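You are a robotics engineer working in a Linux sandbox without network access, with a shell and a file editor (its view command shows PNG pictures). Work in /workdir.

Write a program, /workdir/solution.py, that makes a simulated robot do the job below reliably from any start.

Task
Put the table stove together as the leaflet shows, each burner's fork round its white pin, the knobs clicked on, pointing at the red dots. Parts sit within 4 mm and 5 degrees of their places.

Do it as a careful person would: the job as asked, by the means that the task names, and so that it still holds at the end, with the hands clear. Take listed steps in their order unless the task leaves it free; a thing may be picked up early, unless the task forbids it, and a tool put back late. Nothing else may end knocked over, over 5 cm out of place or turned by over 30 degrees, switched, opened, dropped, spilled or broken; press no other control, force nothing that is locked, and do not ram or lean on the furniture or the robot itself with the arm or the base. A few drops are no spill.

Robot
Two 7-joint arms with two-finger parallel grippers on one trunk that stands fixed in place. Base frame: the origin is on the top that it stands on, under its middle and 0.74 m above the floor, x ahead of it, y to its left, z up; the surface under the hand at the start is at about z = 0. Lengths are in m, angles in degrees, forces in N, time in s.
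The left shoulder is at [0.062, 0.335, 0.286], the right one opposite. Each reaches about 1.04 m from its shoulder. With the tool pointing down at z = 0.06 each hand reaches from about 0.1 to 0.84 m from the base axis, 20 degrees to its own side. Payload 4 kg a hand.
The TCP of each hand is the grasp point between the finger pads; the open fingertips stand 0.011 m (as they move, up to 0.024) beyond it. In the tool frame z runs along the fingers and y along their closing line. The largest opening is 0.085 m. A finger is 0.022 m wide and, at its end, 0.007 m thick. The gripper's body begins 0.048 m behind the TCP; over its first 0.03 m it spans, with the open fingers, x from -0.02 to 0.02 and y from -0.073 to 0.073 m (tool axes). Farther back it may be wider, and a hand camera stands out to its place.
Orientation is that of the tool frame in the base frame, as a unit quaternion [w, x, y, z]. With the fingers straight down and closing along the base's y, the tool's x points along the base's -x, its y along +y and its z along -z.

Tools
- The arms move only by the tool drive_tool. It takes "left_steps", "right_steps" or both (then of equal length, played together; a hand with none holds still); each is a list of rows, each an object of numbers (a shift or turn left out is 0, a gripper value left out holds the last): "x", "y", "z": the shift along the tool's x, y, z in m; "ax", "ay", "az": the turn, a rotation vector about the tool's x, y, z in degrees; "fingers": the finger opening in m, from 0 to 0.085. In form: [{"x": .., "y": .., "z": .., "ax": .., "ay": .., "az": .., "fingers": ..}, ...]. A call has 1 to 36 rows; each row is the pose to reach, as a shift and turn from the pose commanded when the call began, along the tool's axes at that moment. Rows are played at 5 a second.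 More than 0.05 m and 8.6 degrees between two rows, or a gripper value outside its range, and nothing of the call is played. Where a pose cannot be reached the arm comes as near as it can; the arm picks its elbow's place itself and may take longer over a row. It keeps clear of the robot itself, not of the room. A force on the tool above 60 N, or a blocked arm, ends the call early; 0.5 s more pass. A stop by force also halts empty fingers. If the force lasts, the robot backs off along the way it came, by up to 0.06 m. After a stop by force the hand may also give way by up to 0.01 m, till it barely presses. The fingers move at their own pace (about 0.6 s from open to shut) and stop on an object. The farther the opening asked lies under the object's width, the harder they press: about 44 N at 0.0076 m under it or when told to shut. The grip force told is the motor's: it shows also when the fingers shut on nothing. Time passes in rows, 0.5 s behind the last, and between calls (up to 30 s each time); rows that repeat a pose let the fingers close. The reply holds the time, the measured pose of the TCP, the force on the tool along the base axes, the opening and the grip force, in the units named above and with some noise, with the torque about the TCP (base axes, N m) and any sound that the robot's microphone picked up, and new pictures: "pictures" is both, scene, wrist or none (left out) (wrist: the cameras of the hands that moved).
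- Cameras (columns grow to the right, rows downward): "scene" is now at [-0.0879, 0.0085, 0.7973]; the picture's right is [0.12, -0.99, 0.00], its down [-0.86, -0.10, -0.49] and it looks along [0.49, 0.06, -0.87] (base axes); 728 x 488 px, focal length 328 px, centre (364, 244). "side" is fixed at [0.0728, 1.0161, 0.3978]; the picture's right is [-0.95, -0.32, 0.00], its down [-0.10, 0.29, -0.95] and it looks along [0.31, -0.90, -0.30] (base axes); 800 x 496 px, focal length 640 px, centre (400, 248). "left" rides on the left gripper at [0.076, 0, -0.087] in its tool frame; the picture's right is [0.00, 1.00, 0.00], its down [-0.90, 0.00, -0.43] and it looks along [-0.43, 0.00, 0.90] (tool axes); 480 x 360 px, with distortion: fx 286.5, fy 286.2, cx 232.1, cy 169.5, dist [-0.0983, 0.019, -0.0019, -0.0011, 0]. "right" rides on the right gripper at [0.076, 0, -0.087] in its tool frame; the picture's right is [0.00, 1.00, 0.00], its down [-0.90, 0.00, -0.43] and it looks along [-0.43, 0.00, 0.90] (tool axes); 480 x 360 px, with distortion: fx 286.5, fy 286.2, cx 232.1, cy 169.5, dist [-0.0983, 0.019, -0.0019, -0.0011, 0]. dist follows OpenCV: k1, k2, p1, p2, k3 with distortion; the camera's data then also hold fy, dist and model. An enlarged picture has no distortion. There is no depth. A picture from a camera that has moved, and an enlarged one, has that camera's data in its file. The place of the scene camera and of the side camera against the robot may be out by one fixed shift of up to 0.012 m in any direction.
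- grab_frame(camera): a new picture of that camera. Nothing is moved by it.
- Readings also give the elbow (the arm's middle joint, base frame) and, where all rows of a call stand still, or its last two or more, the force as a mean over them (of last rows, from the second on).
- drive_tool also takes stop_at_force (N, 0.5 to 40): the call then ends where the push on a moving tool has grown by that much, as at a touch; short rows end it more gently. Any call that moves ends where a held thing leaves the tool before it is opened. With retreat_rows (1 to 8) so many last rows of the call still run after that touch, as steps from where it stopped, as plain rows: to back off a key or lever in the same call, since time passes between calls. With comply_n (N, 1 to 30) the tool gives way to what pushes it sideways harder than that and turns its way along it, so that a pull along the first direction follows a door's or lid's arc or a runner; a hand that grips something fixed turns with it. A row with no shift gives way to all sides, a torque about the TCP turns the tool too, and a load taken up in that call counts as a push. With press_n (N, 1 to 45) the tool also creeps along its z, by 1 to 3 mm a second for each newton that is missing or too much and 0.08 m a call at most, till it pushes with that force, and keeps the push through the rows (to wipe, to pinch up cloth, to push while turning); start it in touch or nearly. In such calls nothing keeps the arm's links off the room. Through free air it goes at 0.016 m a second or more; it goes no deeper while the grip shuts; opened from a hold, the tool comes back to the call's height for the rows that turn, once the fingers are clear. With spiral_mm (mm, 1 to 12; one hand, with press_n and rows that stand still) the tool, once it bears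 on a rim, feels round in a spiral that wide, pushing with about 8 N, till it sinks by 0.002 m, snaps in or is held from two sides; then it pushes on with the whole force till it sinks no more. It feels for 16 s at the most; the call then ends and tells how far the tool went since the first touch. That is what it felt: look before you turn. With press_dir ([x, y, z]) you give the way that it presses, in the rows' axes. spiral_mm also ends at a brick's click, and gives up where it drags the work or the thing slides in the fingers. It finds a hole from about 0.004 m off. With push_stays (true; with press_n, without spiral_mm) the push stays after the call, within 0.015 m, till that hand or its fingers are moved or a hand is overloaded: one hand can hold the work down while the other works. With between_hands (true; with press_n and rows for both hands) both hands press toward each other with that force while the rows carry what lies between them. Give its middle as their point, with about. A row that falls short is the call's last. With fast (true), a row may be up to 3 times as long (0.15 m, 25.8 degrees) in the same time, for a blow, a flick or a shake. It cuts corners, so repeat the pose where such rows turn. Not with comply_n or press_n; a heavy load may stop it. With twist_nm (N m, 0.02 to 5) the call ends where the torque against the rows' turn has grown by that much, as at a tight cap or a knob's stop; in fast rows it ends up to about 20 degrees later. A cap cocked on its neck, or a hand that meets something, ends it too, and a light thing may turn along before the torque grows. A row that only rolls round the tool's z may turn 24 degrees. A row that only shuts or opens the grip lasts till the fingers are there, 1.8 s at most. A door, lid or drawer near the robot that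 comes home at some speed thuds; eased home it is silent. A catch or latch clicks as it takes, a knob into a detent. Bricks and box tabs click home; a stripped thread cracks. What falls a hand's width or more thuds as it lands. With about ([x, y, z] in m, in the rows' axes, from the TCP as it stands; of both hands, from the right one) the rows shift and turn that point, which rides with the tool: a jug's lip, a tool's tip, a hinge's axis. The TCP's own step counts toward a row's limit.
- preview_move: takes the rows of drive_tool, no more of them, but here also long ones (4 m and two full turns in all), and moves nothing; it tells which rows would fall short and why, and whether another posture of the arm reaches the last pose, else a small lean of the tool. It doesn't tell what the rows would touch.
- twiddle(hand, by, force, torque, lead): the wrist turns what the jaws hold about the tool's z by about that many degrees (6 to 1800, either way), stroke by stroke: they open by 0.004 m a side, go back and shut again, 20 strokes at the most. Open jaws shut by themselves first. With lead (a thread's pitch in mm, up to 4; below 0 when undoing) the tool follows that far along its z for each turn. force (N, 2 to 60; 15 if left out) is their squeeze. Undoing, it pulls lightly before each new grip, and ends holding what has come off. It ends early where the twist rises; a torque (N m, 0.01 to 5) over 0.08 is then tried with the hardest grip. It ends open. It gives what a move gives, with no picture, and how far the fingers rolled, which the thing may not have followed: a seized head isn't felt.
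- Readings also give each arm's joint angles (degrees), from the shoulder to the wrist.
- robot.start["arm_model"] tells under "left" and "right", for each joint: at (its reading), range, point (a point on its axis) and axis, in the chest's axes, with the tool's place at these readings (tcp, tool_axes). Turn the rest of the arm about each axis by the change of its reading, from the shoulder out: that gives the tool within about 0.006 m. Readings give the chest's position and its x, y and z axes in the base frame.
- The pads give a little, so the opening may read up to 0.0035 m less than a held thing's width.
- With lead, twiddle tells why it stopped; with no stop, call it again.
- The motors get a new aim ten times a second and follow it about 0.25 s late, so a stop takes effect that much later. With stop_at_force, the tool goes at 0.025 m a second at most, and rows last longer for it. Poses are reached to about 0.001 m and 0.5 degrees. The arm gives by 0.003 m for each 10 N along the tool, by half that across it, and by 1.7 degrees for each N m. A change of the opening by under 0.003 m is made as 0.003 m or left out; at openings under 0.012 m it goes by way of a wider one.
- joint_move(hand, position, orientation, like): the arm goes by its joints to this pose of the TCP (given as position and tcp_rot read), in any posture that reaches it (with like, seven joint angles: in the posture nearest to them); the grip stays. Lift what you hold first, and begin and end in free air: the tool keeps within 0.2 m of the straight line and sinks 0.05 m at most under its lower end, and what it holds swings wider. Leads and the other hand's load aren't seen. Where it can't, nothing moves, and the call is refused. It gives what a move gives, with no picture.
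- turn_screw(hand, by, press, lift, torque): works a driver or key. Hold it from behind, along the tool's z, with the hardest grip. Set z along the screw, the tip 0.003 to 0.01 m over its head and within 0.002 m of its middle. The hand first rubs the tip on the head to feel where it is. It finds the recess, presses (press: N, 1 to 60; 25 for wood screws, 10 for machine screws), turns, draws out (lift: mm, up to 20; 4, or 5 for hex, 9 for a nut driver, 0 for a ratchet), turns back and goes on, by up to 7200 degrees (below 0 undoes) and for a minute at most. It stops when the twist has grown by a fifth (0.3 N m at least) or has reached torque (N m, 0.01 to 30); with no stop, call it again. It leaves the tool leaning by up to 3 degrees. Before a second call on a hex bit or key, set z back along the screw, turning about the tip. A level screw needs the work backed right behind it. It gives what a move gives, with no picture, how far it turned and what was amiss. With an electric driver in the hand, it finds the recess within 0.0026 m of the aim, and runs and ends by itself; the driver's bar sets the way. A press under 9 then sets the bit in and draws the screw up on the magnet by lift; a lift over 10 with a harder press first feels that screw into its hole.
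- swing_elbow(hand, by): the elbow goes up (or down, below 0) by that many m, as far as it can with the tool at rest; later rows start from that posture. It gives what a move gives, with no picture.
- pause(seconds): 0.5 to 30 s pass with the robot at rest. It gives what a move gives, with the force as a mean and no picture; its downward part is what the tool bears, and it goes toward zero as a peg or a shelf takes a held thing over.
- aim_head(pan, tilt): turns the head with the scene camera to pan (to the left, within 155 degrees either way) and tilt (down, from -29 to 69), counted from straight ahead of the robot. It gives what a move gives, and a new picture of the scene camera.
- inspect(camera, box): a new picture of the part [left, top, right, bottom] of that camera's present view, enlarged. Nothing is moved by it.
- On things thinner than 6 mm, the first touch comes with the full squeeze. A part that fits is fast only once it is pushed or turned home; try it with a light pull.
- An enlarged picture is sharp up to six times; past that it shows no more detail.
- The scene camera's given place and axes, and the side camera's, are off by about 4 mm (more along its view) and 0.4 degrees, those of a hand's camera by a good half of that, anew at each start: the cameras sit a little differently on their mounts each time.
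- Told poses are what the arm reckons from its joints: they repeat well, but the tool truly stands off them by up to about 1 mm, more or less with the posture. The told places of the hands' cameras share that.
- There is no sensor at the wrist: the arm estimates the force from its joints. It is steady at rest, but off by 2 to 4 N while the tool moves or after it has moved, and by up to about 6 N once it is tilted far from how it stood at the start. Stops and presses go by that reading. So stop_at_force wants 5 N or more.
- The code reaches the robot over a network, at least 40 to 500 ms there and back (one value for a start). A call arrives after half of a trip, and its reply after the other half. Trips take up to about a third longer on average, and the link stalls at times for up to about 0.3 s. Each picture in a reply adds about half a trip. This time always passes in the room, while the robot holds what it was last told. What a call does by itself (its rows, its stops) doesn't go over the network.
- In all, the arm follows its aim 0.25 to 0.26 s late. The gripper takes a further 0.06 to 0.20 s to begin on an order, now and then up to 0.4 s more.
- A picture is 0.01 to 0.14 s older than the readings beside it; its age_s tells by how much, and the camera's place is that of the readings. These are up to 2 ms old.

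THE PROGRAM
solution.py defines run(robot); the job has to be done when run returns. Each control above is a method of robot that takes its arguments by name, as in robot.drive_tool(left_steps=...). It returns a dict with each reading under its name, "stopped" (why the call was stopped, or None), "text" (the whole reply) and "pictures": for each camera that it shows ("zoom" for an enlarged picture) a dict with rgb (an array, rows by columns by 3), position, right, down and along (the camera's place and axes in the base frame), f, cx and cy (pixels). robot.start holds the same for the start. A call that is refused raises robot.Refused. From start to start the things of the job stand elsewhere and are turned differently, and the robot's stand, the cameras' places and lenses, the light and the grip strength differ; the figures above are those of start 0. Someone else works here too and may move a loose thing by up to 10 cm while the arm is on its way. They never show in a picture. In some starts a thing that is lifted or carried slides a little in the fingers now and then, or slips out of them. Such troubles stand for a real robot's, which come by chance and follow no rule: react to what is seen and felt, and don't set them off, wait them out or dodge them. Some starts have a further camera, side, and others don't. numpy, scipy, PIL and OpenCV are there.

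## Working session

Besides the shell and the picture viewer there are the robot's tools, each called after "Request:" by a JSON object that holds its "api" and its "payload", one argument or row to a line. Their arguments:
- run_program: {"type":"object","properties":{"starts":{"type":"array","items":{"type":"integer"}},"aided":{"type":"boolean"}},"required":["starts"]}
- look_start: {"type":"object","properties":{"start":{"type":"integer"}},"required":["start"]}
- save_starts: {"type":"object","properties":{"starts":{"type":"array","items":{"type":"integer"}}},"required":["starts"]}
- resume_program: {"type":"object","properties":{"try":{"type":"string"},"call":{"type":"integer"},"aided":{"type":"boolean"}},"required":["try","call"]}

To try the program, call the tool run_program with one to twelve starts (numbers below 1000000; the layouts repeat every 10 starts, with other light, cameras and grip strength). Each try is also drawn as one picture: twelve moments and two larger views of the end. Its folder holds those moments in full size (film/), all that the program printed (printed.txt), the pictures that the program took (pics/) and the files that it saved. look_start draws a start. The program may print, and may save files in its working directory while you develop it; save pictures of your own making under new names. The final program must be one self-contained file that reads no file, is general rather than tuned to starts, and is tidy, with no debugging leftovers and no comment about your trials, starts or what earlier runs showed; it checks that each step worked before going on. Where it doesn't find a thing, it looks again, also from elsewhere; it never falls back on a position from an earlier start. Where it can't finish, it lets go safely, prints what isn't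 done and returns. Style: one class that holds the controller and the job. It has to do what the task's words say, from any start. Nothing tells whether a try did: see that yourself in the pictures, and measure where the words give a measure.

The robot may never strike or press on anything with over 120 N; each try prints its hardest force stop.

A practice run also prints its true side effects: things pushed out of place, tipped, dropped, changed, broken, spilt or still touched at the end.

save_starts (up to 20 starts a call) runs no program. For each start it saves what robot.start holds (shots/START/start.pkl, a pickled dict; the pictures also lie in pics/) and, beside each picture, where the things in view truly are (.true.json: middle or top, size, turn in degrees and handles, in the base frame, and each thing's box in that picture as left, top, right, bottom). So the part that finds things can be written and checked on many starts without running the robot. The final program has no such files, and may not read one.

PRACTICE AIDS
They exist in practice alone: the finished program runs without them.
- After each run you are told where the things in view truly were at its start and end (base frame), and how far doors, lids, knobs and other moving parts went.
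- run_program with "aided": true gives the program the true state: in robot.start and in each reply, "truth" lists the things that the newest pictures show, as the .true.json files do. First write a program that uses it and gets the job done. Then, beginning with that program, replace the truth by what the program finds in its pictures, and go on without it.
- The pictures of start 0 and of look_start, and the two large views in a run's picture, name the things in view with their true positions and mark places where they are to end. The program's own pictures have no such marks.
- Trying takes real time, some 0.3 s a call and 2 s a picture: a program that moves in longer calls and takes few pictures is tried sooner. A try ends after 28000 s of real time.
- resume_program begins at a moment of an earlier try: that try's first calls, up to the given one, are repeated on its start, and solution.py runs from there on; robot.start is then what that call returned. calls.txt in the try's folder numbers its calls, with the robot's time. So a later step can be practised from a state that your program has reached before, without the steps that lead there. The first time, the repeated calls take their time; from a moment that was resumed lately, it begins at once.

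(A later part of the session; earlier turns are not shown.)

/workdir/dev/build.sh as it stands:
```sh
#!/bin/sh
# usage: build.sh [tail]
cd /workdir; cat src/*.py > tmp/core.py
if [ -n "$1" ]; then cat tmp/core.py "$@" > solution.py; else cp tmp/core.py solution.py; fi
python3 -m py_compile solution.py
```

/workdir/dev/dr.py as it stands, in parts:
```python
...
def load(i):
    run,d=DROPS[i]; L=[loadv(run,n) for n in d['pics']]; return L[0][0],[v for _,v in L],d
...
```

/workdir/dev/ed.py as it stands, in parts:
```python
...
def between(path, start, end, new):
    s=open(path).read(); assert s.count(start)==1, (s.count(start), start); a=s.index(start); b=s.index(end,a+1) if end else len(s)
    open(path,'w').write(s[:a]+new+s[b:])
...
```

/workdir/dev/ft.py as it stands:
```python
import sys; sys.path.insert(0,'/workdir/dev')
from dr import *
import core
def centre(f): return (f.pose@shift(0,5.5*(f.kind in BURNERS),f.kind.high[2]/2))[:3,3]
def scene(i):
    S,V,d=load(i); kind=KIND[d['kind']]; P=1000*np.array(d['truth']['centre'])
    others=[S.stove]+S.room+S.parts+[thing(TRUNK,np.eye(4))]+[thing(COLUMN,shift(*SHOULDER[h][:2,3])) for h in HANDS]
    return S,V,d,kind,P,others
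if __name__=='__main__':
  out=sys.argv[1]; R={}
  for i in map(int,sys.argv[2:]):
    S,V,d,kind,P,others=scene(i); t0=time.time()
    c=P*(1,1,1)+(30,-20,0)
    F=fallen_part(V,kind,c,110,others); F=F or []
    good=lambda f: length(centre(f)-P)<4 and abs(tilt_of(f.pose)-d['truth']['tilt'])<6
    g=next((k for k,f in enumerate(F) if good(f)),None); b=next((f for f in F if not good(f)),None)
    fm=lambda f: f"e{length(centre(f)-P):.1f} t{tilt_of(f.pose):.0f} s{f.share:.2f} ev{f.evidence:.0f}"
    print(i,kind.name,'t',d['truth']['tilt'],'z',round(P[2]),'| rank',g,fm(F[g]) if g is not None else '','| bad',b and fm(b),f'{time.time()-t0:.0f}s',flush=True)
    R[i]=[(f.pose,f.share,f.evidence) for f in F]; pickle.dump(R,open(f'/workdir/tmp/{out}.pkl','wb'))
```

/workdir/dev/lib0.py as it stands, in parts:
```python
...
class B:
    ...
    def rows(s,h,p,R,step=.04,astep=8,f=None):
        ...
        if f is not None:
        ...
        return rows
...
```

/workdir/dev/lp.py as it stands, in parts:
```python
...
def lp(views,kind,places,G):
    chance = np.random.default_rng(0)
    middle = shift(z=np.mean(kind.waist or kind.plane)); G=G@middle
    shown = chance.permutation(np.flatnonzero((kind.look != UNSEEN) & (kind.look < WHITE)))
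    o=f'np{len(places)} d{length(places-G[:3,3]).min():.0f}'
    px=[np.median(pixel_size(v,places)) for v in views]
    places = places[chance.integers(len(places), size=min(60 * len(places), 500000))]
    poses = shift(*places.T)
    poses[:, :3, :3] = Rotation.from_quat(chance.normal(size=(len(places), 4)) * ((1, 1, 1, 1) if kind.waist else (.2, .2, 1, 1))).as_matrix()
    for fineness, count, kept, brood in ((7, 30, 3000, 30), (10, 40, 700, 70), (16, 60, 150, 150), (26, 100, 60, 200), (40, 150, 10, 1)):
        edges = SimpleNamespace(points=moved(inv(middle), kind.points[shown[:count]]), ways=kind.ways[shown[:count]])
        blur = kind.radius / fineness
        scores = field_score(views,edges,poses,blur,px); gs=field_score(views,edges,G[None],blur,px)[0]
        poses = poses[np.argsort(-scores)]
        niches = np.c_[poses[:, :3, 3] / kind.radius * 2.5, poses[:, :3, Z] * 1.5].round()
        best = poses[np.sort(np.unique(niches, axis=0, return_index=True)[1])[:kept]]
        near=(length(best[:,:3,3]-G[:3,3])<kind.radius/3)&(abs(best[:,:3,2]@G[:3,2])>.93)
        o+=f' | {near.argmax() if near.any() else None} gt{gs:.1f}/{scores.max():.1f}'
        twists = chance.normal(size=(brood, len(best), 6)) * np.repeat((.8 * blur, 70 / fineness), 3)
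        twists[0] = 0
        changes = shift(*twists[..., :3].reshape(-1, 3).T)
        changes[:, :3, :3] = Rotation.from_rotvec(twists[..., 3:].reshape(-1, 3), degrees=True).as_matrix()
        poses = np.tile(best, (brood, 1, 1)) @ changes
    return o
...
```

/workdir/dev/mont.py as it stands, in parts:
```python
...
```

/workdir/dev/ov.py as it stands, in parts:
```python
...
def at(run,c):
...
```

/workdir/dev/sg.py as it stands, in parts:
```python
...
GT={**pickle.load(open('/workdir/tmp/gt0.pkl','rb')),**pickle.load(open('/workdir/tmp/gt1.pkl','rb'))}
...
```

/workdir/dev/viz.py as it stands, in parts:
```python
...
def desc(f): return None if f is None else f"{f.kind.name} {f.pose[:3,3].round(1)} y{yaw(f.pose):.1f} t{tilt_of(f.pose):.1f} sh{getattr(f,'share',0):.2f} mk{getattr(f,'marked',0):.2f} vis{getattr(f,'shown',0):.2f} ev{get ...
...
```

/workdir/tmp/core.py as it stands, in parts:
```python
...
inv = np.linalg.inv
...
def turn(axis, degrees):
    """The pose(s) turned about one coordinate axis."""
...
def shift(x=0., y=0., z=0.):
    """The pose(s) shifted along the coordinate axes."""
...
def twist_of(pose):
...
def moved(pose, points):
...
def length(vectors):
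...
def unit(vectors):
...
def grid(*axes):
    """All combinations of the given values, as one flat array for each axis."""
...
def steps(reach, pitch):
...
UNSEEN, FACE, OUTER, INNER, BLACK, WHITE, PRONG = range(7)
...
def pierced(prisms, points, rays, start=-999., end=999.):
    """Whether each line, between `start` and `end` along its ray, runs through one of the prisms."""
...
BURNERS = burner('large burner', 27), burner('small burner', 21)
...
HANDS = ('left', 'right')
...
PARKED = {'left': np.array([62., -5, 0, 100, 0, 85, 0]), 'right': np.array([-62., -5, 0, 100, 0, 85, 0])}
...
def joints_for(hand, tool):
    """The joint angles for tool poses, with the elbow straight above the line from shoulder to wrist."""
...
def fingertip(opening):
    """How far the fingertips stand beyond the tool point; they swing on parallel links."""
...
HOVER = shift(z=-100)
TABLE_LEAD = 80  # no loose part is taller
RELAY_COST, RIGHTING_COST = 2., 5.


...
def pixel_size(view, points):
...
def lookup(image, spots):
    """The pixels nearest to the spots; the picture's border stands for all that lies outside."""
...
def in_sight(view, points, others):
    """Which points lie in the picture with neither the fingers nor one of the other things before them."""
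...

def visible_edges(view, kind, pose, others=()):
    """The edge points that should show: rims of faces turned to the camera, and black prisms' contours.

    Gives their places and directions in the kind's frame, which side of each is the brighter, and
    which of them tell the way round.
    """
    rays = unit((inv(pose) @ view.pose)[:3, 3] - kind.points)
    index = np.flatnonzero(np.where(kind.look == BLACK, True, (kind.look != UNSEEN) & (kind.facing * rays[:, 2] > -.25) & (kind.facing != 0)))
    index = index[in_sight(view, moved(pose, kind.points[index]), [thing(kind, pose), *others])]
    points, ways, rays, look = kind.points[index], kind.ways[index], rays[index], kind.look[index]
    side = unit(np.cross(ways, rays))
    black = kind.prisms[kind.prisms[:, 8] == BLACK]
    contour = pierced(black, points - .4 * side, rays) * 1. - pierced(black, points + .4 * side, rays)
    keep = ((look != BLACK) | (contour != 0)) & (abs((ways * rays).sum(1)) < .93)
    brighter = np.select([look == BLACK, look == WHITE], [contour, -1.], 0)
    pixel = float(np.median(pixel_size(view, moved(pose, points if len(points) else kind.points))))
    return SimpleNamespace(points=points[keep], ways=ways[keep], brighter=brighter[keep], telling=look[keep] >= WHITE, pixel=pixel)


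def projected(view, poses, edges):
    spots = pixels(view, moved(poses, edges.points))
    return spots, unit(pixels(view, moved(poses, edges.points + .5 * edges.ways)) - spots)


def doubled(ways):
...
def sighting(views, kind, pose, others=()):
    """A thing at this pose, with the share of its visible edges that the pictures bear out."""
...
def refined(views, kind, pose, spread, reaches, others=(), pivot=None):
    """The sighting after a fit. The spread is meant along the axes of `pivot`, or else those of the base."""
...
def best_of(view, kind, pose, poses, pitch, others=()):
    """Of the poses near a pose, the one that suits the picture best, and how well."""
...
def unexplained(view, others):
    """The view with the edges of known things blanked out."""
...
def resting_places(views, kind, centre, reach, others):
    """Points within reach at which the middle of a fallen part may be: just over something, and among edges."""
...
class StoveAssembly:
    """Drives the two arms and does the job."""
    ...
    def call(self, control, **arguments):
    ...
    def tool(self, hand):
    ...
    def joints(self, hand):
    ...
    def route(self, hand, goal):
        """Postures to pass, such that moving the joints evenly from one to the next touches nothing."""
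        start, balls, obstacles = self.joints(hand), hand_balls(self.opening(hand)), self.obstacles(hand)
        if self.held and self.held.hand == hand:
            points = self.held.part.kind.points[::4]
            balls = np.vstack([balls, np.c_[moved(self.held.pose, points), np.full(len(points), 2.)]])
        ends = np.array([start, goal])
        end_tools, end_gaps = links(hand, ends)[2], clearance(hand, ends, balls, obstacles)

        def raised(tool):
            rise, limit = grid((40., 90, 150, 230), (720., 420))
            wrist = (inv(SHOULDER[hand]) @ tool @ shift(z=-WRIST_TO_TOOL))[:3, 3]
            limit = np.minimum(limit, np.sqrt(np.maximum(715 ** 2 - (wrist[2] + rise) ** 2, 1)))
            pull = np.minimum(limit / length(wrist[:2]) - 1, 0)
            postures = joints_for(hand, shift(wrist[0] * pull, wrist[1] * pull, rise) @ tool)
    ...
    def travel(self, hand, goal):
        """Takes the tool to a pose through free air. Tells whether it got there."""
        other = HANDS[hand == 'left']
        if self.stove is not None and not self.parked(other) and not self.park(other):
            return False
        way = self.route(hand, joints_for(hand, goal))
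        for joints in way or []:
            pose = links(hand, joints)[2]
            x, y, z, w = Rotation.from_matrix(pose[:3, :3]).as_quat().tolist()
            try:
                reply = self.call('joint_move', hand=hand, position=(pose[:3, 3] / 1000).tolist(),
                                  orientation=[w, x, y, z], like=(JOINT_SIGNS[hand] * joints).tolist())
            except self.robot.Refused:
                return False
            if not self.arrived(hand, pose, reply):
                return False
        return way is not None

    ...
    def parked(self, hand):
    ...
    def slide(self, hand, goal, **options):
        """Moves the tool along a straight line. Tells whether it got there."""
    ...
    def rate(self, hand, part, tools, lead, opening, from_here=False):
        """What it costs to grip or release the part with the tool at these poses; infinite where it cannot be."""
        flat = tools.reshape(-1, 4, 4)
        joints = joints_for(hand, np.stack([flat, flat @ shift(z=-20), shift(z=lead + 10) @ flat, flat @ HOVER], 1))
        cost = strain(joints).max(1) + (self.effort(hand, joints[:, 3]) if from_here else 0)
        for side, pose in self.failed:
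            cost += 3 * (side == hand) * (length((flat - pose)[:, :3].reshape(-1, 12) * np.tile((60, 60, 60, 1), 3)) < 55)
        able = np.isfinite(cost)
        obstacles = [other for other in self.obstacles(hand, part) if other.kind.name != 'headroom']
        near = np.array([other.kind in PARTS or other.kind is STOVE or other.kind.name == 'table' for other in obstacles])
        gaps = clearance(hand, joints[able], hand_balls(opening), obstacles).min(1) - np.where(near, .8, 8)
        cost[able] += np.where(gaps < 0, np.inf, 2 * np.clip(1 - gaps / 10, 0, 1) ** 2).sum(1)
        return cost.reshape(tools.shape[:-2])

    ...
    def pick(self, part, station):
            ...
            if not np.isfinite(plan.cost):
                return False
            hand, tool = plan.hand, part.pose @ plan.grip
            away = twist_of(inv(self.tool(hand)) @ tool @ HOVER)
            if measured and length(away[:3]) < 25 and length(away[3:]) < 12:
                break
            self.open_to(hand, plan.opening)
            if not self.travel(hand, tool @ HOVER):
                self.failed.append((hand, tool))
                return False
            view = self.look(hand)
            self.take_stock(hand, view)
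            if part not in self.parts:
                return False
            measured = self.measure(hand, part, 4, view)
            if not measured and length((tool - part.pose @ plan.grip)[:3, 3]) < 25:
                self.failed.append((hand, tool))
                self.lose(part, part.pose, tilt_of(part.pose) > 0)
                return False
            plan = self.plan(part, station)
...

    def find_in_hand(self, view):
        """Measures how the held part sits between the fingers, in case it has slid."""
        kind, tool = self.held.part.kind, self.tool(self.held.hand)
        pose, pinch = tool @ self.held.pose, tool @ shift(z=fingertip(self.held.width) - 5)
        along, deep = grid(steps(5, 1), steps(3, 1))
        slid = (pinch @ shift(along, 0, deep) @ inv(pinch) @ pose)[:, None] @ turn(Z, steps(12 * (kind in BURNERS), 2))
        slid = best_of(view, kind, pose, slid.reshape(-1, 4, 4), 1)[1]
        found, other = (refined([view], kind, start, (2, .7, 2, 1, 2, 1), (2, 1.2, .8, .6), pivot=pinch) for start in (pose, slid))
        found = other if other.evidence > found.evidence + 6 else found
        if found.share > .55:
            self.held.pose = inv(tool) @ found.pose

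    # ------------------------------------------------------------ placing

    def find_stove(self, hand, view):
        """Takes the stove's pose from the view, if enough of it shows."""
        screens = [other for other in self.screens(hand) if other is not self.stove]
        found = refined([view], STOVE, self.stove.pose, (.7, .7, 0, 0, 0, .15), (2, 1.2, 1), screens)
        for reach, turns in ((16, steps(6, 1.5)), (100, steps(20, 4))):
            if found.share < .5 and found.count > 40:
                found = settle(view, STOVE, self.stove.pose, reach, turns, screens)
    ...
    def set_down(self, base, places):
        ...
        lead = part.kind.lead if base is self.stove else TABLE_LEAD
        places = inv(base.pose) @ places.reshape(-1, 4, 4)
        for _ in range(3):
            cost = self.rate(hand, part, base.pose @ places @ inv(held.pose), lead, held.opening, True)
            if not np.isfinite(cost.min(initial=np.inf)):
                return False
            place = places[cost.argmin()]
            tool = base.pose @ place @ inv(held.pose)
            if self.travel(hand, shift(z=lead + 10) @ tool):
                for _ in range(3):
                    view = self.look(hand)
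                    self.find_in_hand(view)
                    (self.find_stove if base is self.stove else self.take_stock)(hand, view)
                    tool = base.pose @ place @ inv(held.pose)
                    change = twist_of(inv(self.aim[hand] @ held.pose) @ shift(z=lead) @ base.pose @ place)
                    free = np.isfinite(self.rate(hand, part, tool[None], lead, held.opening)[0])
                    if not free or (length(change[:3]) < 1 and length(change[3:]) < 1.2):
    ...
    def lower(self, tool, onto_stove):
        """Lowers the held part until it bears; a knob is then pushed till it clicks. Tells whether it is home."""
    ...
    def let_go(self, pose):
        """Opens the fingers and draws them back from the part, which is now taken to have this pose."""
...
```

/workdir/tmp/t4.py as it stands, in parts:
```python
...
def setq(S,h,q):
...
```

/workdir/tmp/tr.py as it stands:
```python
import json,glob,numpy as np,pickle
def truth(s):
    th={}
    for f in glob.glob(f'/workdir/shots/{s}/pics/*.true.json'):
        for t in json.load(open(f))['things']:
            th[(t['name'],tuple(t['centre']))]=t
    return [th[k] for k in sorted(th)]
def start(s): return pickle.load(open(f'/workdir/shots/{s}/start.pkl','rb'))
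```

```bash
cd /workdir; cat dev/viz.py; grep -E "look|truth" runs/015_start20/log.txt | sed -n 28,40p; python3 - <<'E'
import pickle,glob
for n in range(32,40):
    d=pickle.load(open(f'/workdir/runs/015_start20/v{n:03d}.pkl','rb'))
    print(n,[(t['centre'],t['tilt']) for t in d['truth'] or [] if t['name']=='large burner'])
E
```

```text
import sys,pickle,time,glob,json; sys.path[:0]=['/workdir/tmp','/workdir/dev']
from core import *
import mont
np.set_printoptions(precision=1,suppress=True,linewidth=170)
def yaw(T): return np.degrees(np.arctan2(T[1,0],T[0,0]))
def desc(f): return None if f is None else f"{f.kind.name} {f.pose[:3,3].round(1)} y{yaw(f.pose):.1f} t{tilt_of(f.pose):.1f} sh{getattr(f,'share',0):.2f} mk{getattr(f,'marked',0):.2f} vis{getattr(f,'shown',0):.2f} ev{getattr(f,'evidence',0):.0f}"
def draw(view,things,k=2,others=(),crop=None,gain=1.3):
    im=(255*(view.rgb[:,:,::-1]/255.)**(1/gain)); im[view.free==0]=im[view.free==0]*.6+np.array([0,0,70]); im=cv2.resize(im.astype(np.uint8),None,fx=k,fy=k,interpolation=cv2.INTER_CUBIC)
    for t in things:
        if t is None: continue
        e=visible_edges(view,t.kind,t.pose,others)
        if not len(e.points): continue
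        u=pixels(view,moved(t.pose,e.points)); sl=max(.55/e.pixel,1); s,_,th=nearest_edges(view,t.pose,e,sl); ok=th&(length(s-u)<sl)
        for p,o in zip((u+.5)*k-.5,ok): cv2.circle(im,(int(round(p[0])),int(round(p[1]))),int(k>=3),(255,0,255) if o else (0,255,255),-1)
    if crop is not None:
        c=(pixels(view,things[0].pose[None,:3,3])[0]*k).astype(int); im=np.pad(im,((crop,crop),(crop,crop),(0,0))); c=np.clip(c,0,np.array(im.shape[1::-1])-2*crop); im=im[c[1]:c[1]+2*crop,c[0]:c[0]+2*crop]
    return im
def show(ims,cols,w): mont.mont(ims,cols,'/workdir/tmp/a.png',w)
KIND={k.name:k for k in PARTS}
def true_thing(t):
    T=shift(*np.multiply(t['centre'],1000))@turn(Z,t['yaw'])
    if t['name']=='table stove': return thing(STOVE,T@shift(-9,33.8,-56.5))
    if t['name']=='leaflet': return thing(LEAFLET,T@shift(0,-96.5,-132.5)@turn(X,60))
    k=KIND[t['name']]; return thing(k,T@shift(0,-5.5 if k in BURNERS else 0,-t['size'][2]*500))
def loadv(run,n):
    d=pickle.load(open(f'/workdir/runs/{run}/v{n:03d}.pkl','rb')); S=StoveAssembly.__new__(StoveAssembly); h=d['hand']
    S.picture=lambda *a:d['pic']; S.mount={h:d['mount']}; S.tool=lambda h:d['tool']; S.opening=lambda h:d['w']; S.state={}
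    v=S.look(h); S.stove=thing(STOVE,d['stove']); S.parts=[]
    for k,p,st in d['parts']: t=thing(KIND[k],p); t.station=st; t.pixel=1; t.share=.8; t.evidence=50; S.parts.append(t)
    S.held=d['held'] and SimpleNamespace(hand=h,part=S.parts[d['held'][2]],pose=d['held'][1])
    S.room=[thing(LEAFLET,d['room'][0][1])]; S.table=SimpleNamespace(pose=d['room'][1][1],half=np.array([450,700.])); S.d=d; S.hand=h
    return S,v
def things_of(S): return [thing(p.kind,S.d['tool']@S.held.pose) if S.held and p is S.held.part else p for p in S.parts]
 433 c113   look right 28
 440 c117   look right 29
 442 c119   look right 30
 448 c124   look right 31
 455 c129   look left 32
 463 c131   look left 33
 469 c135   look left 34
 482 c144    look left 35
 499 c149    look left 36
 518 c155    look left 37
 543 c160    look left 38
 560 c165    look left 39
 574 c170    look left 40
32 [([0.277, 0.467, 0.016], 0)]
33 [([0.277, 0.467, 0.016], 0)]
34 [([0.277, 0.466, 0.016], 1)]
35 [([0.35, 0.51, 0.016], 180)]
36 [([0.35, 0.51, 0.016], 180)]
37 [([0.35, 0.51, 0.016], 180)]
38 [([0.35, 0.51, 0.016], 180)]
39 [([0.35, 0.51, 0.016], 180)]
```

Request:
{"api": "save_starts", "payload": {
  "starts": [22,30,31,32,33,34,35,36,37,38,39,40,41,42,43,44,45,46,47,48]
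}}

```text
shots/22: start.pkl, pics/000_scene.true.json, pics/000_right.true.json, pics/000_left.true.json, pics/000_side.true.json
shots/30: start.pkl, pics/000_scene.true.json, pics/000_right.true.json, pics/000_left.true.json, pics/000_side.true.json
shots/31: start.pkl, pics/000_scene.true.json, pics/000_right.true.json, pics/000_left.true.json, pics/000_side.true.json
shots/32: start.pkl, pics/000_scene.true.json, pics/000_right.true.json, pics/000_left.true.json, pics/000_side.true.json
shots/33: start.pkl, pics/000_scene.true.json, pics/000_right.true.json, pics/000_left.true.json, pics/000_side.true.json
shots/34: start.pkl, pics/000_scene.true.json, pics/000_right.true.json, pics/000_left.true.json, pics/000_side.true.json
shots/35: start.pkl, pics/000_scene.true.json, pics/000_right.true.json, pics/000_left.true.json, pics/000_side.true.json
shots/36: start.pkl, pics/000_scene.true.json, pics/000_right.true.json, pics/000_left.true.json, pics/000_side.true.json
shots/37: start.pkl, pics/000_scene.true.json, pics/000_right.true.json, pics/000_left.true.json, pics/000_side.true.json
shots/38: start.pkl, pics/000_scene.true.json, pics/000_right.true.json, pics/000_left.true.json, pics/000_side.true.json
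shots/39: start.pkl, pics/000_scene.true.json, pics/000_right.true.json, pics/000_left.true.json, pics/000_side.true.json
shots/40: start.pkl, pics/000_scene.true.json, pics/000_right.true.json, pics/000_left.true.json, pics/000_side.true.json
shots/41: start.pkl, pics/000_scene.true.json, pics/000_right.true.json, pics/000_left.true.json, pics/000_side.true.json
shots/42: start.pkl, pics/000_scene.true.json, pics/000_right.true.json, pics/000_left.true.json, pics/000_side.true.json
shots/43: start.pkl, pics/000_scene.true.json, pics/000_right.true.json, pics/000_left.true.json, pics/000_side.true.json
shots/44: start.pkl, pics/000_scene.true.json, pics/000_right.true.json, pics/000_left.true.json, pics/000_side.true.json
shots/45: start.pkl, pics/000_scene.true.json, pics/000_right.true.json, pics/000_left.true.json, pics/000_side.true.json
shots/46: start.pkl, pics/000_scene.true.json, pics/000_right.true.json, pics/000_left.true.json, pics/000_side.true.json
shots/47: start.pkl, pics/000_scene.true.json, pics/000_right.true.json, pics/000_left.true.json, pics/000_side.true.json
shots/48: start.pkl, pics/000_scene.true.json, pics/000_right.true.json, pics/000_left.true.json, pics/000_side.true.json
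```

```bash
cd /workdir; cat tmp/t4.py; cat dev/ed.py; cat dev/dr.py | head -30; cat dev/sg.py | head -20; cat dev/drop.py; python3 - <<'E'
import pickle
s=pickle.load(open('/workdir/shots/0/start.pkl','rb'))
print([j['range'] for j in s['arm_model']['left']['joints']] if 'joints' in s['arm_model']['left'] else s['arm_model']['left'].keys())
E
```

```text
import sys; sys.path.insert(0,'/workdir/dev')
from viz import *
from tr import *
def world(s):
    st=start(s); S=StoveAssembly(SimpleNamespace(start=st)); tt=[true_thing(t) for t in truth(s)]
    for t in tt: t.pose[2,3]=0
    S.table=find_table([view_of(st['pictures']['scene'],np.eye(4))]); deep,wide=S.table.half
    walls = [block(deep + 490, 0, 500, 2000, 0, 2000)] + [block(0, side * (wide + 595), 2000, 500, 0, 2000) for side in (1, -1) if side * S.table.pose[1, 3] + wide > 620]
    S.stove=[t for t in tt if t.kind is STOVE][0]; S.parts=[t for t in tt if t.kind in PARTS]
    S.room=[t for t in tt if t.kind is LEAFLET]+[thing(shape('walls', walls, 999.), S.table.pose),thing(shape('table', [block(0, 0, deep, wide, -50, 0)], 999.), S.table.pose)]
    for h in HANDS: setq(S,h,PARKED[h])
    return S
def setq(S,h,q):
    T=links(h,q)[2]; S.state[h+'_joint angles']=q*JOINT_SIGNS[h]; S.state[h+'_position']=T[:3,3]/1000; S.state[h+'_tcp_rot']=np.roll(Rotation.from_matrix(T[:3,:3]).as_quat(),1)
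def lean(g): return np.degrees(np.arcsin(g[2,0]))
if __name__=='__main__':
  for s in range(10):
    S=world(s); out=[]; t0=time.time()
    for kind,stn in LEAFLET_ORDER:
        o=kind.name[0]+kind.name[-3:]+':'
        for k in range(3):
            p,x=min(((S.plan(x,stn),x) for x in S.parts if x.kind is kind and x.station is None),key=lambda p:p[0].cost); p.part=x
            o+=f'{p.hand[0]}{lean(p.grip):.0f}({p.cost:.1f})'
            if p.spot is None or not np.isfinite(p.cost): p.part.pose=S.seat(kind,stn); p.part.station=stn; break
            p.part.pose=p.spot; o+='>'
        out.append(o)
    print(s,round(time.time()-t0),' '.join(out))
def sub(path, old, new):
    s=open(path).read(); assert s.count(old)==1, (s.count(old), path, old)
    open(path,'w').write(s.replace(old,new))
def between(path, start, end, new):
    s=open(path).read(); assert s.count(start)==1, (s.count(start), start); a=s.index(start); b=s.index(end,a+1) if end else len(s)
    open(path,'w').write(s[:a]+new+s[b:])
A,B,C,D=('/workdir/src/'+n for n in ('a_geo.py','b_see.py','c_ctl.py','d_job.py'))
import sys; sys.path.insert(0,'/workdir/dev')
from viz import *
DROPS=[(f.split('/')[-2],pickle.load(open(f,'rb'))) for f in sorted(glob.glob('/workdir/runs/014_start*/drop*.pkl'))]
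def load(i):
    run,d=DROPS[i]; L=[loadv(run,n) for n in d['pics']]; return L[0][0],[v for _,v in L],d
def crop(v,P,half,size=300,things=(),others=()):
    px=pixel_size(v,P[None])[0]; k=size/(2*half/px); c=pixels(v,P[None])[0]
    M=np.array([[k,0,size/2-k*c[0]],[0,k,size/2-k*c[1]]]); im=255*(v.rgb[:,:,::-1]/255.)**(1/1.3); im[v.free==0]=im[v.free==0]*.6+np.array([0,0,70])
    im=cv2.warpAffine(im.astype(np.uint8),M,(size,size),flags=cv2.INTER_CUBIC)
    for t in things:
        e=visible_edges(v,t.kind,t.pose,others)
        if not len(e.points): continue
        u=pixels(v,moved(t.pose,e.points)); sl=max(.55/e.pixel,1); s,_,th=nearest_edges(v,t.pose,e,sl); ok=th&(length(s-u)<sl)
        for p,o in zip(u@M[:,:2].T+M[:,2],ok): cv2.circle(im,(int(round(p[0])),int(round(p[1]))),1,(255,0,255) if o else (0,255,255),-1)
    return im
if __name__=='__main__':
    ims=[]
    for i in map(int,sys.argv[1:]):
        S,V,d=load(i); P=1000*np.array(d['truth']['centre'])
        for v in (V+V)[:3]:
            ims.append(crop(v,P,KIND[d['kind']].radius*1.3+12,220)); cv2.putText(ims[-1],f"{i} t{d['truth']['tilt']}",(3,14),0,.5,(255,255,255),1)
    show(ims,6,220)
import sys; sys.path.insert(0,'/workdir/dev')
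from ft import *
GT={**pickle.load(open('/workdir/tmp/gt0.pkl','rb')),**pickle.load(open('/workdir/tmp/gt1.pkl','rb'))}
if __name__=='__main__':
  ims=[]
  for i in map(int,sys.argv[1:]):
    S,V,d,kind,P,others=scene(i)
    for v in (V+V)[:3]:
        ims.append(crop(unexplained(v,others),P,kind.radius*1.3+10,220,[thing(kind,GT[i])],others)); cv2.putText(ims[-1],f"{i} t{d['truth']['tilt']}",(3,14),0,.5,(255,255,255),1)
  show(ims,6,220)


def experiment(C, N, say):
    """dev only: drops every small part once and pictures it"""
    import pickle
    def run(s):
        rng = np.random.default_rng(int(abs(s.state['left_position'][0] * 1e5 + s.robot.start['pictures']['left']['rgb'].sum()) % 99991))
        s.survey()
        for hand in HANDS: s.calibrate(hand)
        s.search(PARTS)
        s.lose = lambda part, near, fallen: s.parts.remove(part)
        todo = list(LEAFLET_ORDER); fit = int(rng.choice([0, 2, 2, 4]))
        for kind, st in todo[:fit]:
            for _ in range(3):
                if not s.fitted(kind, st): s.work_on(kind, st)
        todo = todo[fit:]; rng.shuffle(todo); done = []; k = 0
        for kind, st in todo:
            parts = [p for p in s.loose(kind) if p not in done]
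            if not parts or (kind.radius > 60 and rng.random() < .5): continue
            part = parts[0]; done.append(part)
            try:
                if not s.pick(part, None): continue
                hand = s.held.hand; T = s.tool(hand)
                on_stove = rng.random() < .45
                for _ in range(30):
                    if on_stove:
                        P = moved(s.stove.pose, np.array([[rng.uniform(-170, 170), rng.uniform(-140, 80), rng.uniform(165, 220) + kind.tip]]))[0]
                    else: P = T[:3, 3] + (rng.uniform(-80, 80), rng.uniform(-80, 80), rng.uniform(20, 90))
                    G = turn(Z, rng.uniform(0, 360)) @ FINGERS_DOWN @ turn(Y, rng.uniform(-25, 60) * (kind.radius < 60)) @ turn(X, rng.uniform(-20, 20)); G[:3, 3] = P
                    if strain(joints_for(hand, G)) < 1 and s.travel(hand, G): break
                a = rng.uniform(0, 2 * np.pi); v = s.aim[hand][:3, :3].T @ np.array([np.cos(a), np.sin(a), 0]) * rng.uniform(0, .03)
                s.call('drive_tool', **{hand + '_steps': [dict(x=v[0] * i, y=v[1] * i, z=v[2] * i, fingers=.085) for i in (1, 2)]})
            except InterruptedError: say('real slip'); hand = s.held.hand
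            P = s.tool(hand)[:3, 3] * (1, 1, 0); s.aim[hand] = s.tool(hand); s.held = None; s.parts.remove(part); s.call('pause', seconds=2)
            P[2] = 80 * (distance(STOVE.prisms, moved(inv(s.stove.pose), P[None]))[0] < 0)
            first = N['pic'] + 1; seen = []
            for roll in (-115, 0, 115):
                if s.look_at(hand, P[None], roll, 290, 2) is not None: seen += [t for t in N['truth'] or [] if t['name'] == kind.name]
            t = min(seen, key=lambda t: length(1000 * np.array(t['centre']) - P), default=None)
            say('DROP', kind.name, P.round(), 'pics', first, N['pic'], t and (np.round(1000 * np.array(t['centre']) - P * (1, 1, 0)), t['yaw'], t['tilt']))
            pickle.dump(dict(kind=kind.name, near=P, pics=range(first, N['pic'] + 1), truth=t), open(f'drop{k:02d}.pkl', 'wb')); k += 1
            if t:
                ghost = thing(shape('ghost', [disc(kind.radius * 1.1, -5, kind.high[2] / 2 + 8, UNSEEN)], 99.), shift(*1000 * np.array(t['centre']))); s.room.append(ghost)
            s.missing = lambda: []
        for hand in HANDS: s.park(hand)
    C.run = run
dict_keys(['at', 'range', 'point', 'axis', 'slides', 'tcp', 'tool_axes'])
```

```bash
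cd /workdir; cat > tmp/pk.py <<'E'
import sys; sys.path.insert(0,'/workdir/dev'); sys.path.insert(0,'/workdir/tmp')
from viz import *
from t4 import setq
for d in sorted(glob.glob('shots/*'),key=lambda s:int(s.split('/')[1])):
    st=pickle.load(open(d+'/start.pkl','rb')); S=StoveAssembly(SimpleNamespace(start=st)); o=''
    z=[round(S.tool(h)[2,3]) for h in HANDS]; q3=[round(S.joints(h)[2]) for h in HANDS]
    for h in HANDS*2:
        if not S.parked(h):
            w=S.route(h,PARKED[h]); o+=f' {h}:{w and len(w)}'
            if w: setq(S,h,PARKED[h])
    print(d,z,q3,o)
print(st['arm_model']['left']['range'])
E
OMP_NUM_THREADS=1 python3 tmp/pk.py
```

```text
shots/0 [371, 354] [-17, -71]  left:2 right:3
shots/1 [307, 349] [-15, -18]  left:2 right:1
shots/2 [360, 345] [-21, 46]  left:2 right:1
shots/3 [294, 302] [2, -25]  left:2 right:1
shots/4 [295, 346] [-27, 18]  left:1 right:2
shots/5 [337, 375] [72, 25]  left:3 right:2
shots/6 [382, 286] [-9, -58]  left:2 right:3
shots/7 [372, 366] [-12, -29]  left:2 right:1
shots/8 [286, 370] [-35, 75]  left:2 right:1
shots/9 [380, 281] [2, -39]  left:2 right:1
shots/22 [318, 290] [-25, 69]  left:2 right:None right:None
shots/30 [372, 345] [-22, -72]  left:2 right:3
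shots/31 [325, 309] [2, -16]  left:2 right:1
shots/32 [367, 312] [-18, 44]  left:2 right:1
shots/33 [361, 354] [13, -32]  left:2 right:1
shots/34 [310, 330] [-32, 16]  left:1 right:2
shots/35 [342, 314] [80, 13]  left:3 right:2
shots/36 [381, 331] [3, -28]  left:2 right:1
shots/37 [354, 292] [-11, -16]  left:2 right:1
shots/38 [290, 371] [-31, 87]  left:2 right:1
shots/39 [372, 368] [7, -31]  left:2 right:1
shots/40 [303, 283] [-26, 88]  left:2 right:None right:None
shots/41 [381, 330] [-14, -28]  left:2 right:1
shots/42 [291, 317] [-28, 66]  left:2 right:1
shots/43 [368, 282] [9, -35]  left:2 right:1
shots/44 [290, 315] [-87, 33]  left:None right:2 left:None
shots/45 [310, 365] [74, 18]  left:4 right:2
shots/46 [302, 363] [-10, -61]  left:2 right:2
shots/47 [308, 297] [3, -34]  left:2 right:1
shots/48 [286, 372] [-38, 84]  left:2 right:1
[[-175.0, 175.0], [-126.0, 126.0], [-175.0, 175.0], [2.0, 145.0], [-175.0, 175.0], [-117.0, 117.0], [-175.0, 175.0]]
```

```bash
cd /workdir; cp -r src old/src_ctx4; python3 - <<'E'
import sys; sys.path.insert(0,'dev'); from ed import *
sub(C,"""        way = self.route(hand, joints_for(hand, goal))
        for joints""","""        way = self.route(hand, joints_for(hand, goal))
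        if way is None and abs(self.joints(hand)[2]) > 10:
            self.call('swing_elbow', hand=hand, by=.3)
            way = self.route(hand, joints_for(hand, goal))
        for joints""")
sub(C,"""            points = self.held.part.kind.points[::4]
            balls = np.vstack([balls, np.c_[moved(self.held.pose, points), np.full(len(points), 2.)]])
""","""            points = moved(self.held.pose, self.held.part.kind.points[::4])
            balls = np.vstack([balls, np.c_[points, 2 + abs(points[:, X]) / 4]])  # it may pivot in the fingers
""")
between(D,"    def find_in_hand(","    # ------------------------------------------------------------ placing",'''    def find_in_hand(self, view):
        """Measures how the held part sits between the fingers, where it may have slid or pivoted. Tells whether it could."""
        kind, tool = self.held.part.kind, self.tool(self.held.hand)
        pose, pinch = tool @ self.held.pose, tool @ shift(z=fingertip(self.held.width) - 5)
        for reach, tips in ((5, [0]), (9, steps(60, 3))):
            along, deep = grid(steps(reach, 1), steps(.6 * reach, 1))
            slides, twists = (pinch @ shift(along, 0, deep) @ inv(pinch))[:, None], turn(Z, steps(12 * (kind in BURNERS), 2))
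            tries = [best_of(view, kind, tipped, (slides @ tipped @ twists).reshape(-1, 4, 4), 1)
                     for tipped in pinch @ turn(Y, tips) @ inv(pinch) @ pose]
            starts = [pose] + [start for _, start in sorted(tries, key=lambda attempt: -attempt[0])[:5]]
            fits = [refined([view], kind, start, (2, .7, 2, 1, 2, 1), (2, 1.2, .8, .6), pivot=pinch) for start in starts]
            found = max(fits, key=lambda fit: fit.evidence + 6 * (fit is fits[0]))
            if found.share > .55:
                self.held.pose = inv(tool) @ found.pose
                return True
        return False

''')
E
dev/build.sh dev/log.py; cat > tmp/fh.py <<'E'
import sys; sys.path.insert(0,'/workdir/dev')
from ov import *
for c in (218,220,224,226,231,282,284,290,292,347,349,354,356):
    S,v=at('015_start21',c); S.held.width=S.held.part.kind.width; t0=time.time(); ok=S.find_in_hand(v); k=S.held.part.kind
    P=S.d['tool']@S.held.pose; cc=(P@shift(z=k.high[2]/2))[:3,3]; t=min([t for t in S.d['truth'] if t['name']==k.name],key=lambda t:length(1000*np.array(t['centre'])-cc))
    print(c,k.name,ok,desc(sighting([v],k,P)),'E',cc-1000*np.array(t['centre']),t['tilt'],f'{time.time()-t0:.1f}s')
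E
OMP_NUM_THREADS=1 python3 tmp/fh.py
```

```text
218 pan support True pan support [ 390.8 -161.7  106. ] y92.7 t12.9 sh0.93 mk0.00 vis0.60 ev469 E [-0.4 -1.   0.1] 13 0.7s
220 pan support True pan support [ 390.5 -161.1   96.2] y92.7 t12.0 sh0.91 mk0.00 vis0.57 ev445 E [-0.2 -0.5  0.4] 12 0.7s
224 pan support True pan support [ 374.9 -133.9  112.7] y-177.4 t21.8 sh0.93 mk0.00 vis0.60 ev442 E [-0.6  0.3  0. ] 22 1.3s
226 pan support True pan support [ 374.8 -134.5  102.4] y-177.4 t21.8 sh0.94 mk0.00 vis0.60 ev454 E [-0.7 -0.2 -0.2] 22 0.8s
231 pan support False pan support [ 376.4 -162.    97. ] y3.2 t0.4 sh0.16 mk0.00 vis0.63 ev-305 E [ -0.4  13.9 -11. ] 20 1.1s
282 knob ring True knob ring [ 253.5 -168.7  107.7] y24.6 t37.8 sh0.98 mk0.00 vis0.86 ev88 E [-3.2 -0.2 -2.7] 38 0.4s
284 knob ring True knob ring [ 253.6 -169.2   97.7] y24.5 t37.9 sh0.98 mk0.00 vis0.86 ev89 E [-3.1  0.3 -2.7] 38 0.4s
290 knob ring True knob ring [ 258.2 -170.2  107.9] y-165.9 t48.2 sh0.73 mk0.00 vis0.89 ev59 E [ 7.2 -2.7 -3.1] 38 0.4s
292 knob ring True knob ring [ 251.7 -168.1  102.5] y-175.4 t19.9 sh0.84 mk0.00 vis0.83 ev70 E [ 0.   0.2 -0.3] 20 0.4s
347 knob ring True knob ring [ 254.6 -167.1  106.6] y-146.3 t33.4 sh0.67 mk0.00 vis0.86 ev36 E [ 2.7  3.2 -2.7] 35 0.5s
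349 knob ring True knob ring [ 246.9 -172.9   97. ] y-145.7 t52.4 sh0.68 mk0.00 vis0.89 ev46 E [-4.2 -1.9 -3.2] 35 0.4s
354 knob ring True knob ring [ 130.7 -182.3   90.8] y-59.4 t30.2 sh0.74 mk0.00 vis0.82 ev48 E [-0.4 -1.3  0.7] 31 0.6s
356 knob ring True knob ring [ 131.4 -185.2   84. ] y-59.5 t31.6 sh0.72 mk0.00 vis0.77 ev43 E [ 0.4 -3.1  3.9] 31 0.6s
```

```bash
cd /workdir; python3 - <<'E'
import sys; sys.path.insert(0,'dev'); from ed import *
between(B,"def visible_edges(","def projected(",'''def own_edges(kind, eye):
    """The edge points that show from a point of the kind's frame: rims of faces turned that way, and black prisms' contours.

    Gives their numbers and which side of each is the brighter.
    """
    rays = unit(eye - kind.points)
    turned = (kind.look != UNSEEN) & (kind.facing != 0) & (kind.facing * rays[:, Z] > -.25)
    index = np.flatnonzero(((kind.look == BLACK) | turned) & (abs((kind.ways * rays).sum(1)) < .93))
    index = index[~pierced(kind.prisms, kind.points[index], rays[index], 1.5)]
    points, rays, look = kind.points[index], rays[index], kind.look[index]
    side = unit(np.cross(kind.ways[index], rays))
    black = kind.prisms[kind.prisms[:, 8] == BLACK]
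    contour = pierced(black, points - .4 * side, rays) * 1. - pierced(black, points + .4 * side, rays)
    keep = (look != BLACK) | (contour != 0)
    return index[keep], np.select([look == BLACK, look == WHITE], [contour, -1.], 0)[keep]


def visible_edges(view, kind, pose, others=()):
    """The edge points that should show in the view, in the kind's frame; the telling ones give away its way round."""
    index, brighter = own_edges(kind, (inv(pose) @ view.pose)[:3, 3])
    seen = in_sight(view, moved(pose, kind.points[index]), others)
    index = index[seen]
    pixel = float(np.median(pixel_size(view, moved(pose, kind.points[index] if len(index) else kind.points))))
    return SimpleNamespace(points=kind.points[index], ways=kind.ways[index], brighter=brighter[seen],
                           telling=kind.look[index] >= WHITE, pixel=pixel)


''')
between(D,"            if self.travel(hand, shift(z=lead + 10) @ tool):","            self.failed.append((hand, tool))\n        return False\n\n    def lower",'''            if self.travel(hand, shift(z=lead + SPARE) @ tool):
                for _ in range(4):
                    view = self.look(hand)
                    known = self.find_in_hand(view) or base is self.table
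                    (self.find_stove if base is self.stove else self.take_stock)(hand, view)
                    tool = base.pose @ place @ inv(held.pose)
                    change = twist_of(inv(self.aim[hand] @ held.pose) @ shift(z=lead) @ base.pose @ place)
                    free = known and np.isfinite(self.rate(hand, part, tool[None], lead, held.opening)[0])
                    if not free or (length(change[:3]) < 1 and length(change[3:]) < 1.2):
                        break
                    self.slide(hand, shift(z=lead) @ tool)
                above = self.aim[hand]
                if free and self.lower(tool, base is self.stove):
                    self.let_go(base.pose @ place)
                    return True
                self.slide(hand, shift(z=SPARE) @ above)
''')
sub(C,"shift(z=lead + 10) @ flat","shift(z=lead + SPARE) @ flat")
sub(A,"TABLE_LEAD = 80  # no loose part is taller\n","TABLE_LEAD = 80  # no loose part is taller\nSPARE = 30  # a carried part is first measured this much higher than it must be\n")
E
dev/build.sh dev/log.py; cat > dev/lq.py <<'E'
import sys; sys.path.insert(0,'/workdir/dev')
from sg import *
import functools
@functools.cache
def aspects(name,count):
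    kind=KIND[name]; rows=[]
    for eye in (turn(Z,np.arange(0,360,15))[None]@turn(Y,np.arange(0,181,12))[:,None])[...,:3,Z].reshape(-1,3):
        index=own_edges(kind,300*eye)[0]; index=index[kind.look[index]<WHITE]
        rows.append((index[np.linspace(0,len(index)-1,count).astype(int)],len(index)))
    return np.array([r[0] for r in rows]),np.array([r[1] for r in rows])
def score(views,kind,middle,poses,count,blur,px,O):
    table,n=aspects(kind.name,count); total=0; pts=moved(inv(middle),kind.points)
    for view,p in zip(views,px):
        eye=unit(((view.pose[:3,3]-poses[:,:3,3])[:,None]@poses[:,:3,:3])[:,0])
        a=np.degrees(np.arccos(eye[:,2])/12).round().astype(int)*24+np.degrees(np.arctan2(eye[:,1],eye[:,0])/15).round().astype(int)%24
        field=cv2.GaussianBlur(view.field,(0,0),max(blur/p,.3))
        peak=1/np.hypot(1,blur/p*.85)
        if O['sat']: field=field/np.hypot(length(field),O['sat']*peak)[...,None]
        else: field=field/peak
        s=[]
        for i in range(0,len(poses),20000):
            e=SimpleNamespace(points=pts[table[a[i:i+20000]]],ways=kind.ways[table[a[i:i+20000]]])
            spots,ways=projected(view,poses[i:i+20000],e)
            s.append((((lookup(field,spots)*doubled(ways)).sum(-1)-O['c'])*lookup(view.free,spots)).mean(1))
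        total=total+np.concatenate(s)*n[a]**O['pw']
    return total
def lp(views,kind,places,G,O):
    chance = np.random.default_rng(0)
    middle = shift(z=np.mean(kind.waist or kind.plane)); G=G@middle
    o=f'np{len(places)}'
    px=[np.median(pixel_size(v,places)) for v in views]
    places = places[chance.integers(len(places), size=min(60 * len(places), 400000))]
    poses = shift(*places.T)
    poses[:, :3, :3] = Rotation.from_quat(chance.normal(size=(len(places), 4)) * ((1, 1, 1, 1) if kind.waist else (.2, .2, 1, 1))).as_matrix()
    for fineness, count, kept, brood in O['rounds']:
        blur = kind.radius / fineness
        scores = score(views,kind,middle,np.concatenate([poses,G[None]]),count,blur,px,O); gs=scores[-1]; scores=scores[:-1]
        poses = poses[np.argsort(-scores)]
        niches = np.c_[poses[:, :3, 3] / kind.radius * 2.5, poses[:, :3, Z] * 1.5].round()
        best = poses[np.sort(np.unique(niches, axis=0, return_index=True)[1])[:kept]]
        near=(length(best[:,:3,3]-G[:3,3])<kind.radius/4)&((best[:,:3,2]@G[:3,2])>.95)
        o+=f' | {near.argmax() if near.any() else "--"} {gs/scores.max():.2f}'
        twists = chance.normal(size=(brood, len(best), 6)) * np.repeat((.8 * blur, 70 / fineness), 3)
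        twists[0] = 0
        changes = shift(*twists[..., :3].reshape(-1, 3).T)
        changes[:, :3, :3] = Rotation.from_rotvec(twists[..., 3:].reshape(-1, 3), degrees=True).as_matrix()
        poses = np.tile(best, (brood, 1, 1)) @ changes
    return o
R0=((7, 24, 3000, 30), (10, 36, 700, 70), (16, 50, 150, 150), (26, 80, 60, 200), (40, 120, 20, 1))
if __name__=='__main__':
  Os=[dict(dict(sat=0,c=0,pw=1,rounds=R0),**eval(f'dict({s})')) for s in sys.argv[1].split(';')]
  for i in map(int,sys.argv[2:]):
    S,V,d,kind,P,others=scene(i); U=[unexplained(v,others) for v in V]; pl=resting_places(U,kind,P+(30,-20,0),110,others)
    for O in Os:
        t0=time.time(); print(i,kind.name[-8:],lp(U,kind,pl,GT[i],O),round(time.time()-t0),flush=True)
E
export OMP_NUM_THREADS=1; O='pw=.5;c=.25;sat=.5,c=.25;sat=.5,c=.25,pw=.5'; python3 dev/lq.py $O 0 10 22 > tmp/o1 & python3 dev/lq.py $O 12 1 5 > tmp/o2; wait; cat tmp/o1 tmp/o2
```

```text
0 ame ring np9779 | 83 0.56 | 111 0.61 | 29 0.70 | 4 0.88 | 0 0.93 29
0 ame ring np9779 | 92 0.50 | 121 0.53 | 68 0.67 | 6 0.94 | 0 1.02 21
0 ame ring np9779 | 10 0.84 | 0 0.92 | 0 0.96 | 0 0.94 | 0 0.95 24
0 ame ring np9779 | 8 0.83 | 0 0.92 | 0 0.87 | 0 0.91 | 0 0.97 27
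10 l burner np4727 | 575 0.51 | 418 0.62 | 77 0.82 | 21 1.00 | 8 1.03 27
10 l burner np4727 | 652 0.39 | 461 0.50 | 87 0.72 | 32 0.96 | 6 1.03 20
10 l burner np4727 | 51 0.76 | 112 0.93 | 69 1.11 | 7 1.27 | 0 1.09 19
10 l burner np4727 | 54 0.75 | 26 0.92 | 5 1.09 | 0 1.16 | 0 1.12 22
22 e burner np9899 | 1764 0.50 | -- 0.56 | -- 0.61 | -- 0.66 | -- 0.72 27
22 e burner np9899 | 1537 0.44 | -- 0.48 | -- 0.53 | -- 0.52 | -- 0.60 25
22 e burner np9899 | 2957 0.59 | -- 0.73 | -- 0.79 | -- 0.72 | -- 0.69 27
22 e burner np9899 | -- 0.56 | 271 0.73 | -- 0.78 | -- 0.73 | -- 0.70 19
12 nob ring np11782 | 1111 0.61 | 617 0.71 | 82 0.91 | 0 1.01 | 0 1.03 25
12 nob ring np11782 | 1040 0.56 | 318 0.60 | 18 0.91 | 0 1.08 | 0 1.02 20
12 nob ring np11782 | 0 1.03 | 1 1.08 | 0 1.08 | 0 1.03 | 0 1.02 26
12 nob ring np11782 | 0 1.03 | 0 1.09 | 0 1.08 | 0 1.01 | 0 1.00 22
1 nob ring np10755 | 835 0.62 | -- 0.71 | -- 0.89 | -- 1.10 | -- 1.24 33
1 nob ring np10755 | 930 0.55 | 617 0.64 | 92 0.84 | 0 1.07 | 0 0.99 25
1 nob ring np10755 | 11 1.07 | 1 1.07 | 0 0.98 | 0 0.99 | 0 0.99 27
1 nob ring np10755 | 13 1.09 | 1 1.09 | 0 1.01 | 0 1.01 | 0 0.97 25
5 gas knob np1067 | -- 0.68 | -- 0.77 | -- 0.91 | -- 1.07 | -- 1.09 12
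5 gas knob np1067 | -- 0.60 | -- 0.74 | -- 0.94 | -- 1.20 | -- 1.27 11
5 gas knob np1067 | -- 0.91 | -- 0.99 | -- 0.94 | -- 1.10 | -- 1.06 16
5 gas knob np1067 | -- 0.86 | -- 0.97 | -- 0.88 | -- 1.10 | -- 1.13 17
```

```bash
cd /workdir; export OMP_NUM_THREADS=1; python3 dev/sg.py 22 5 10 0
```

```text
(no output)
```

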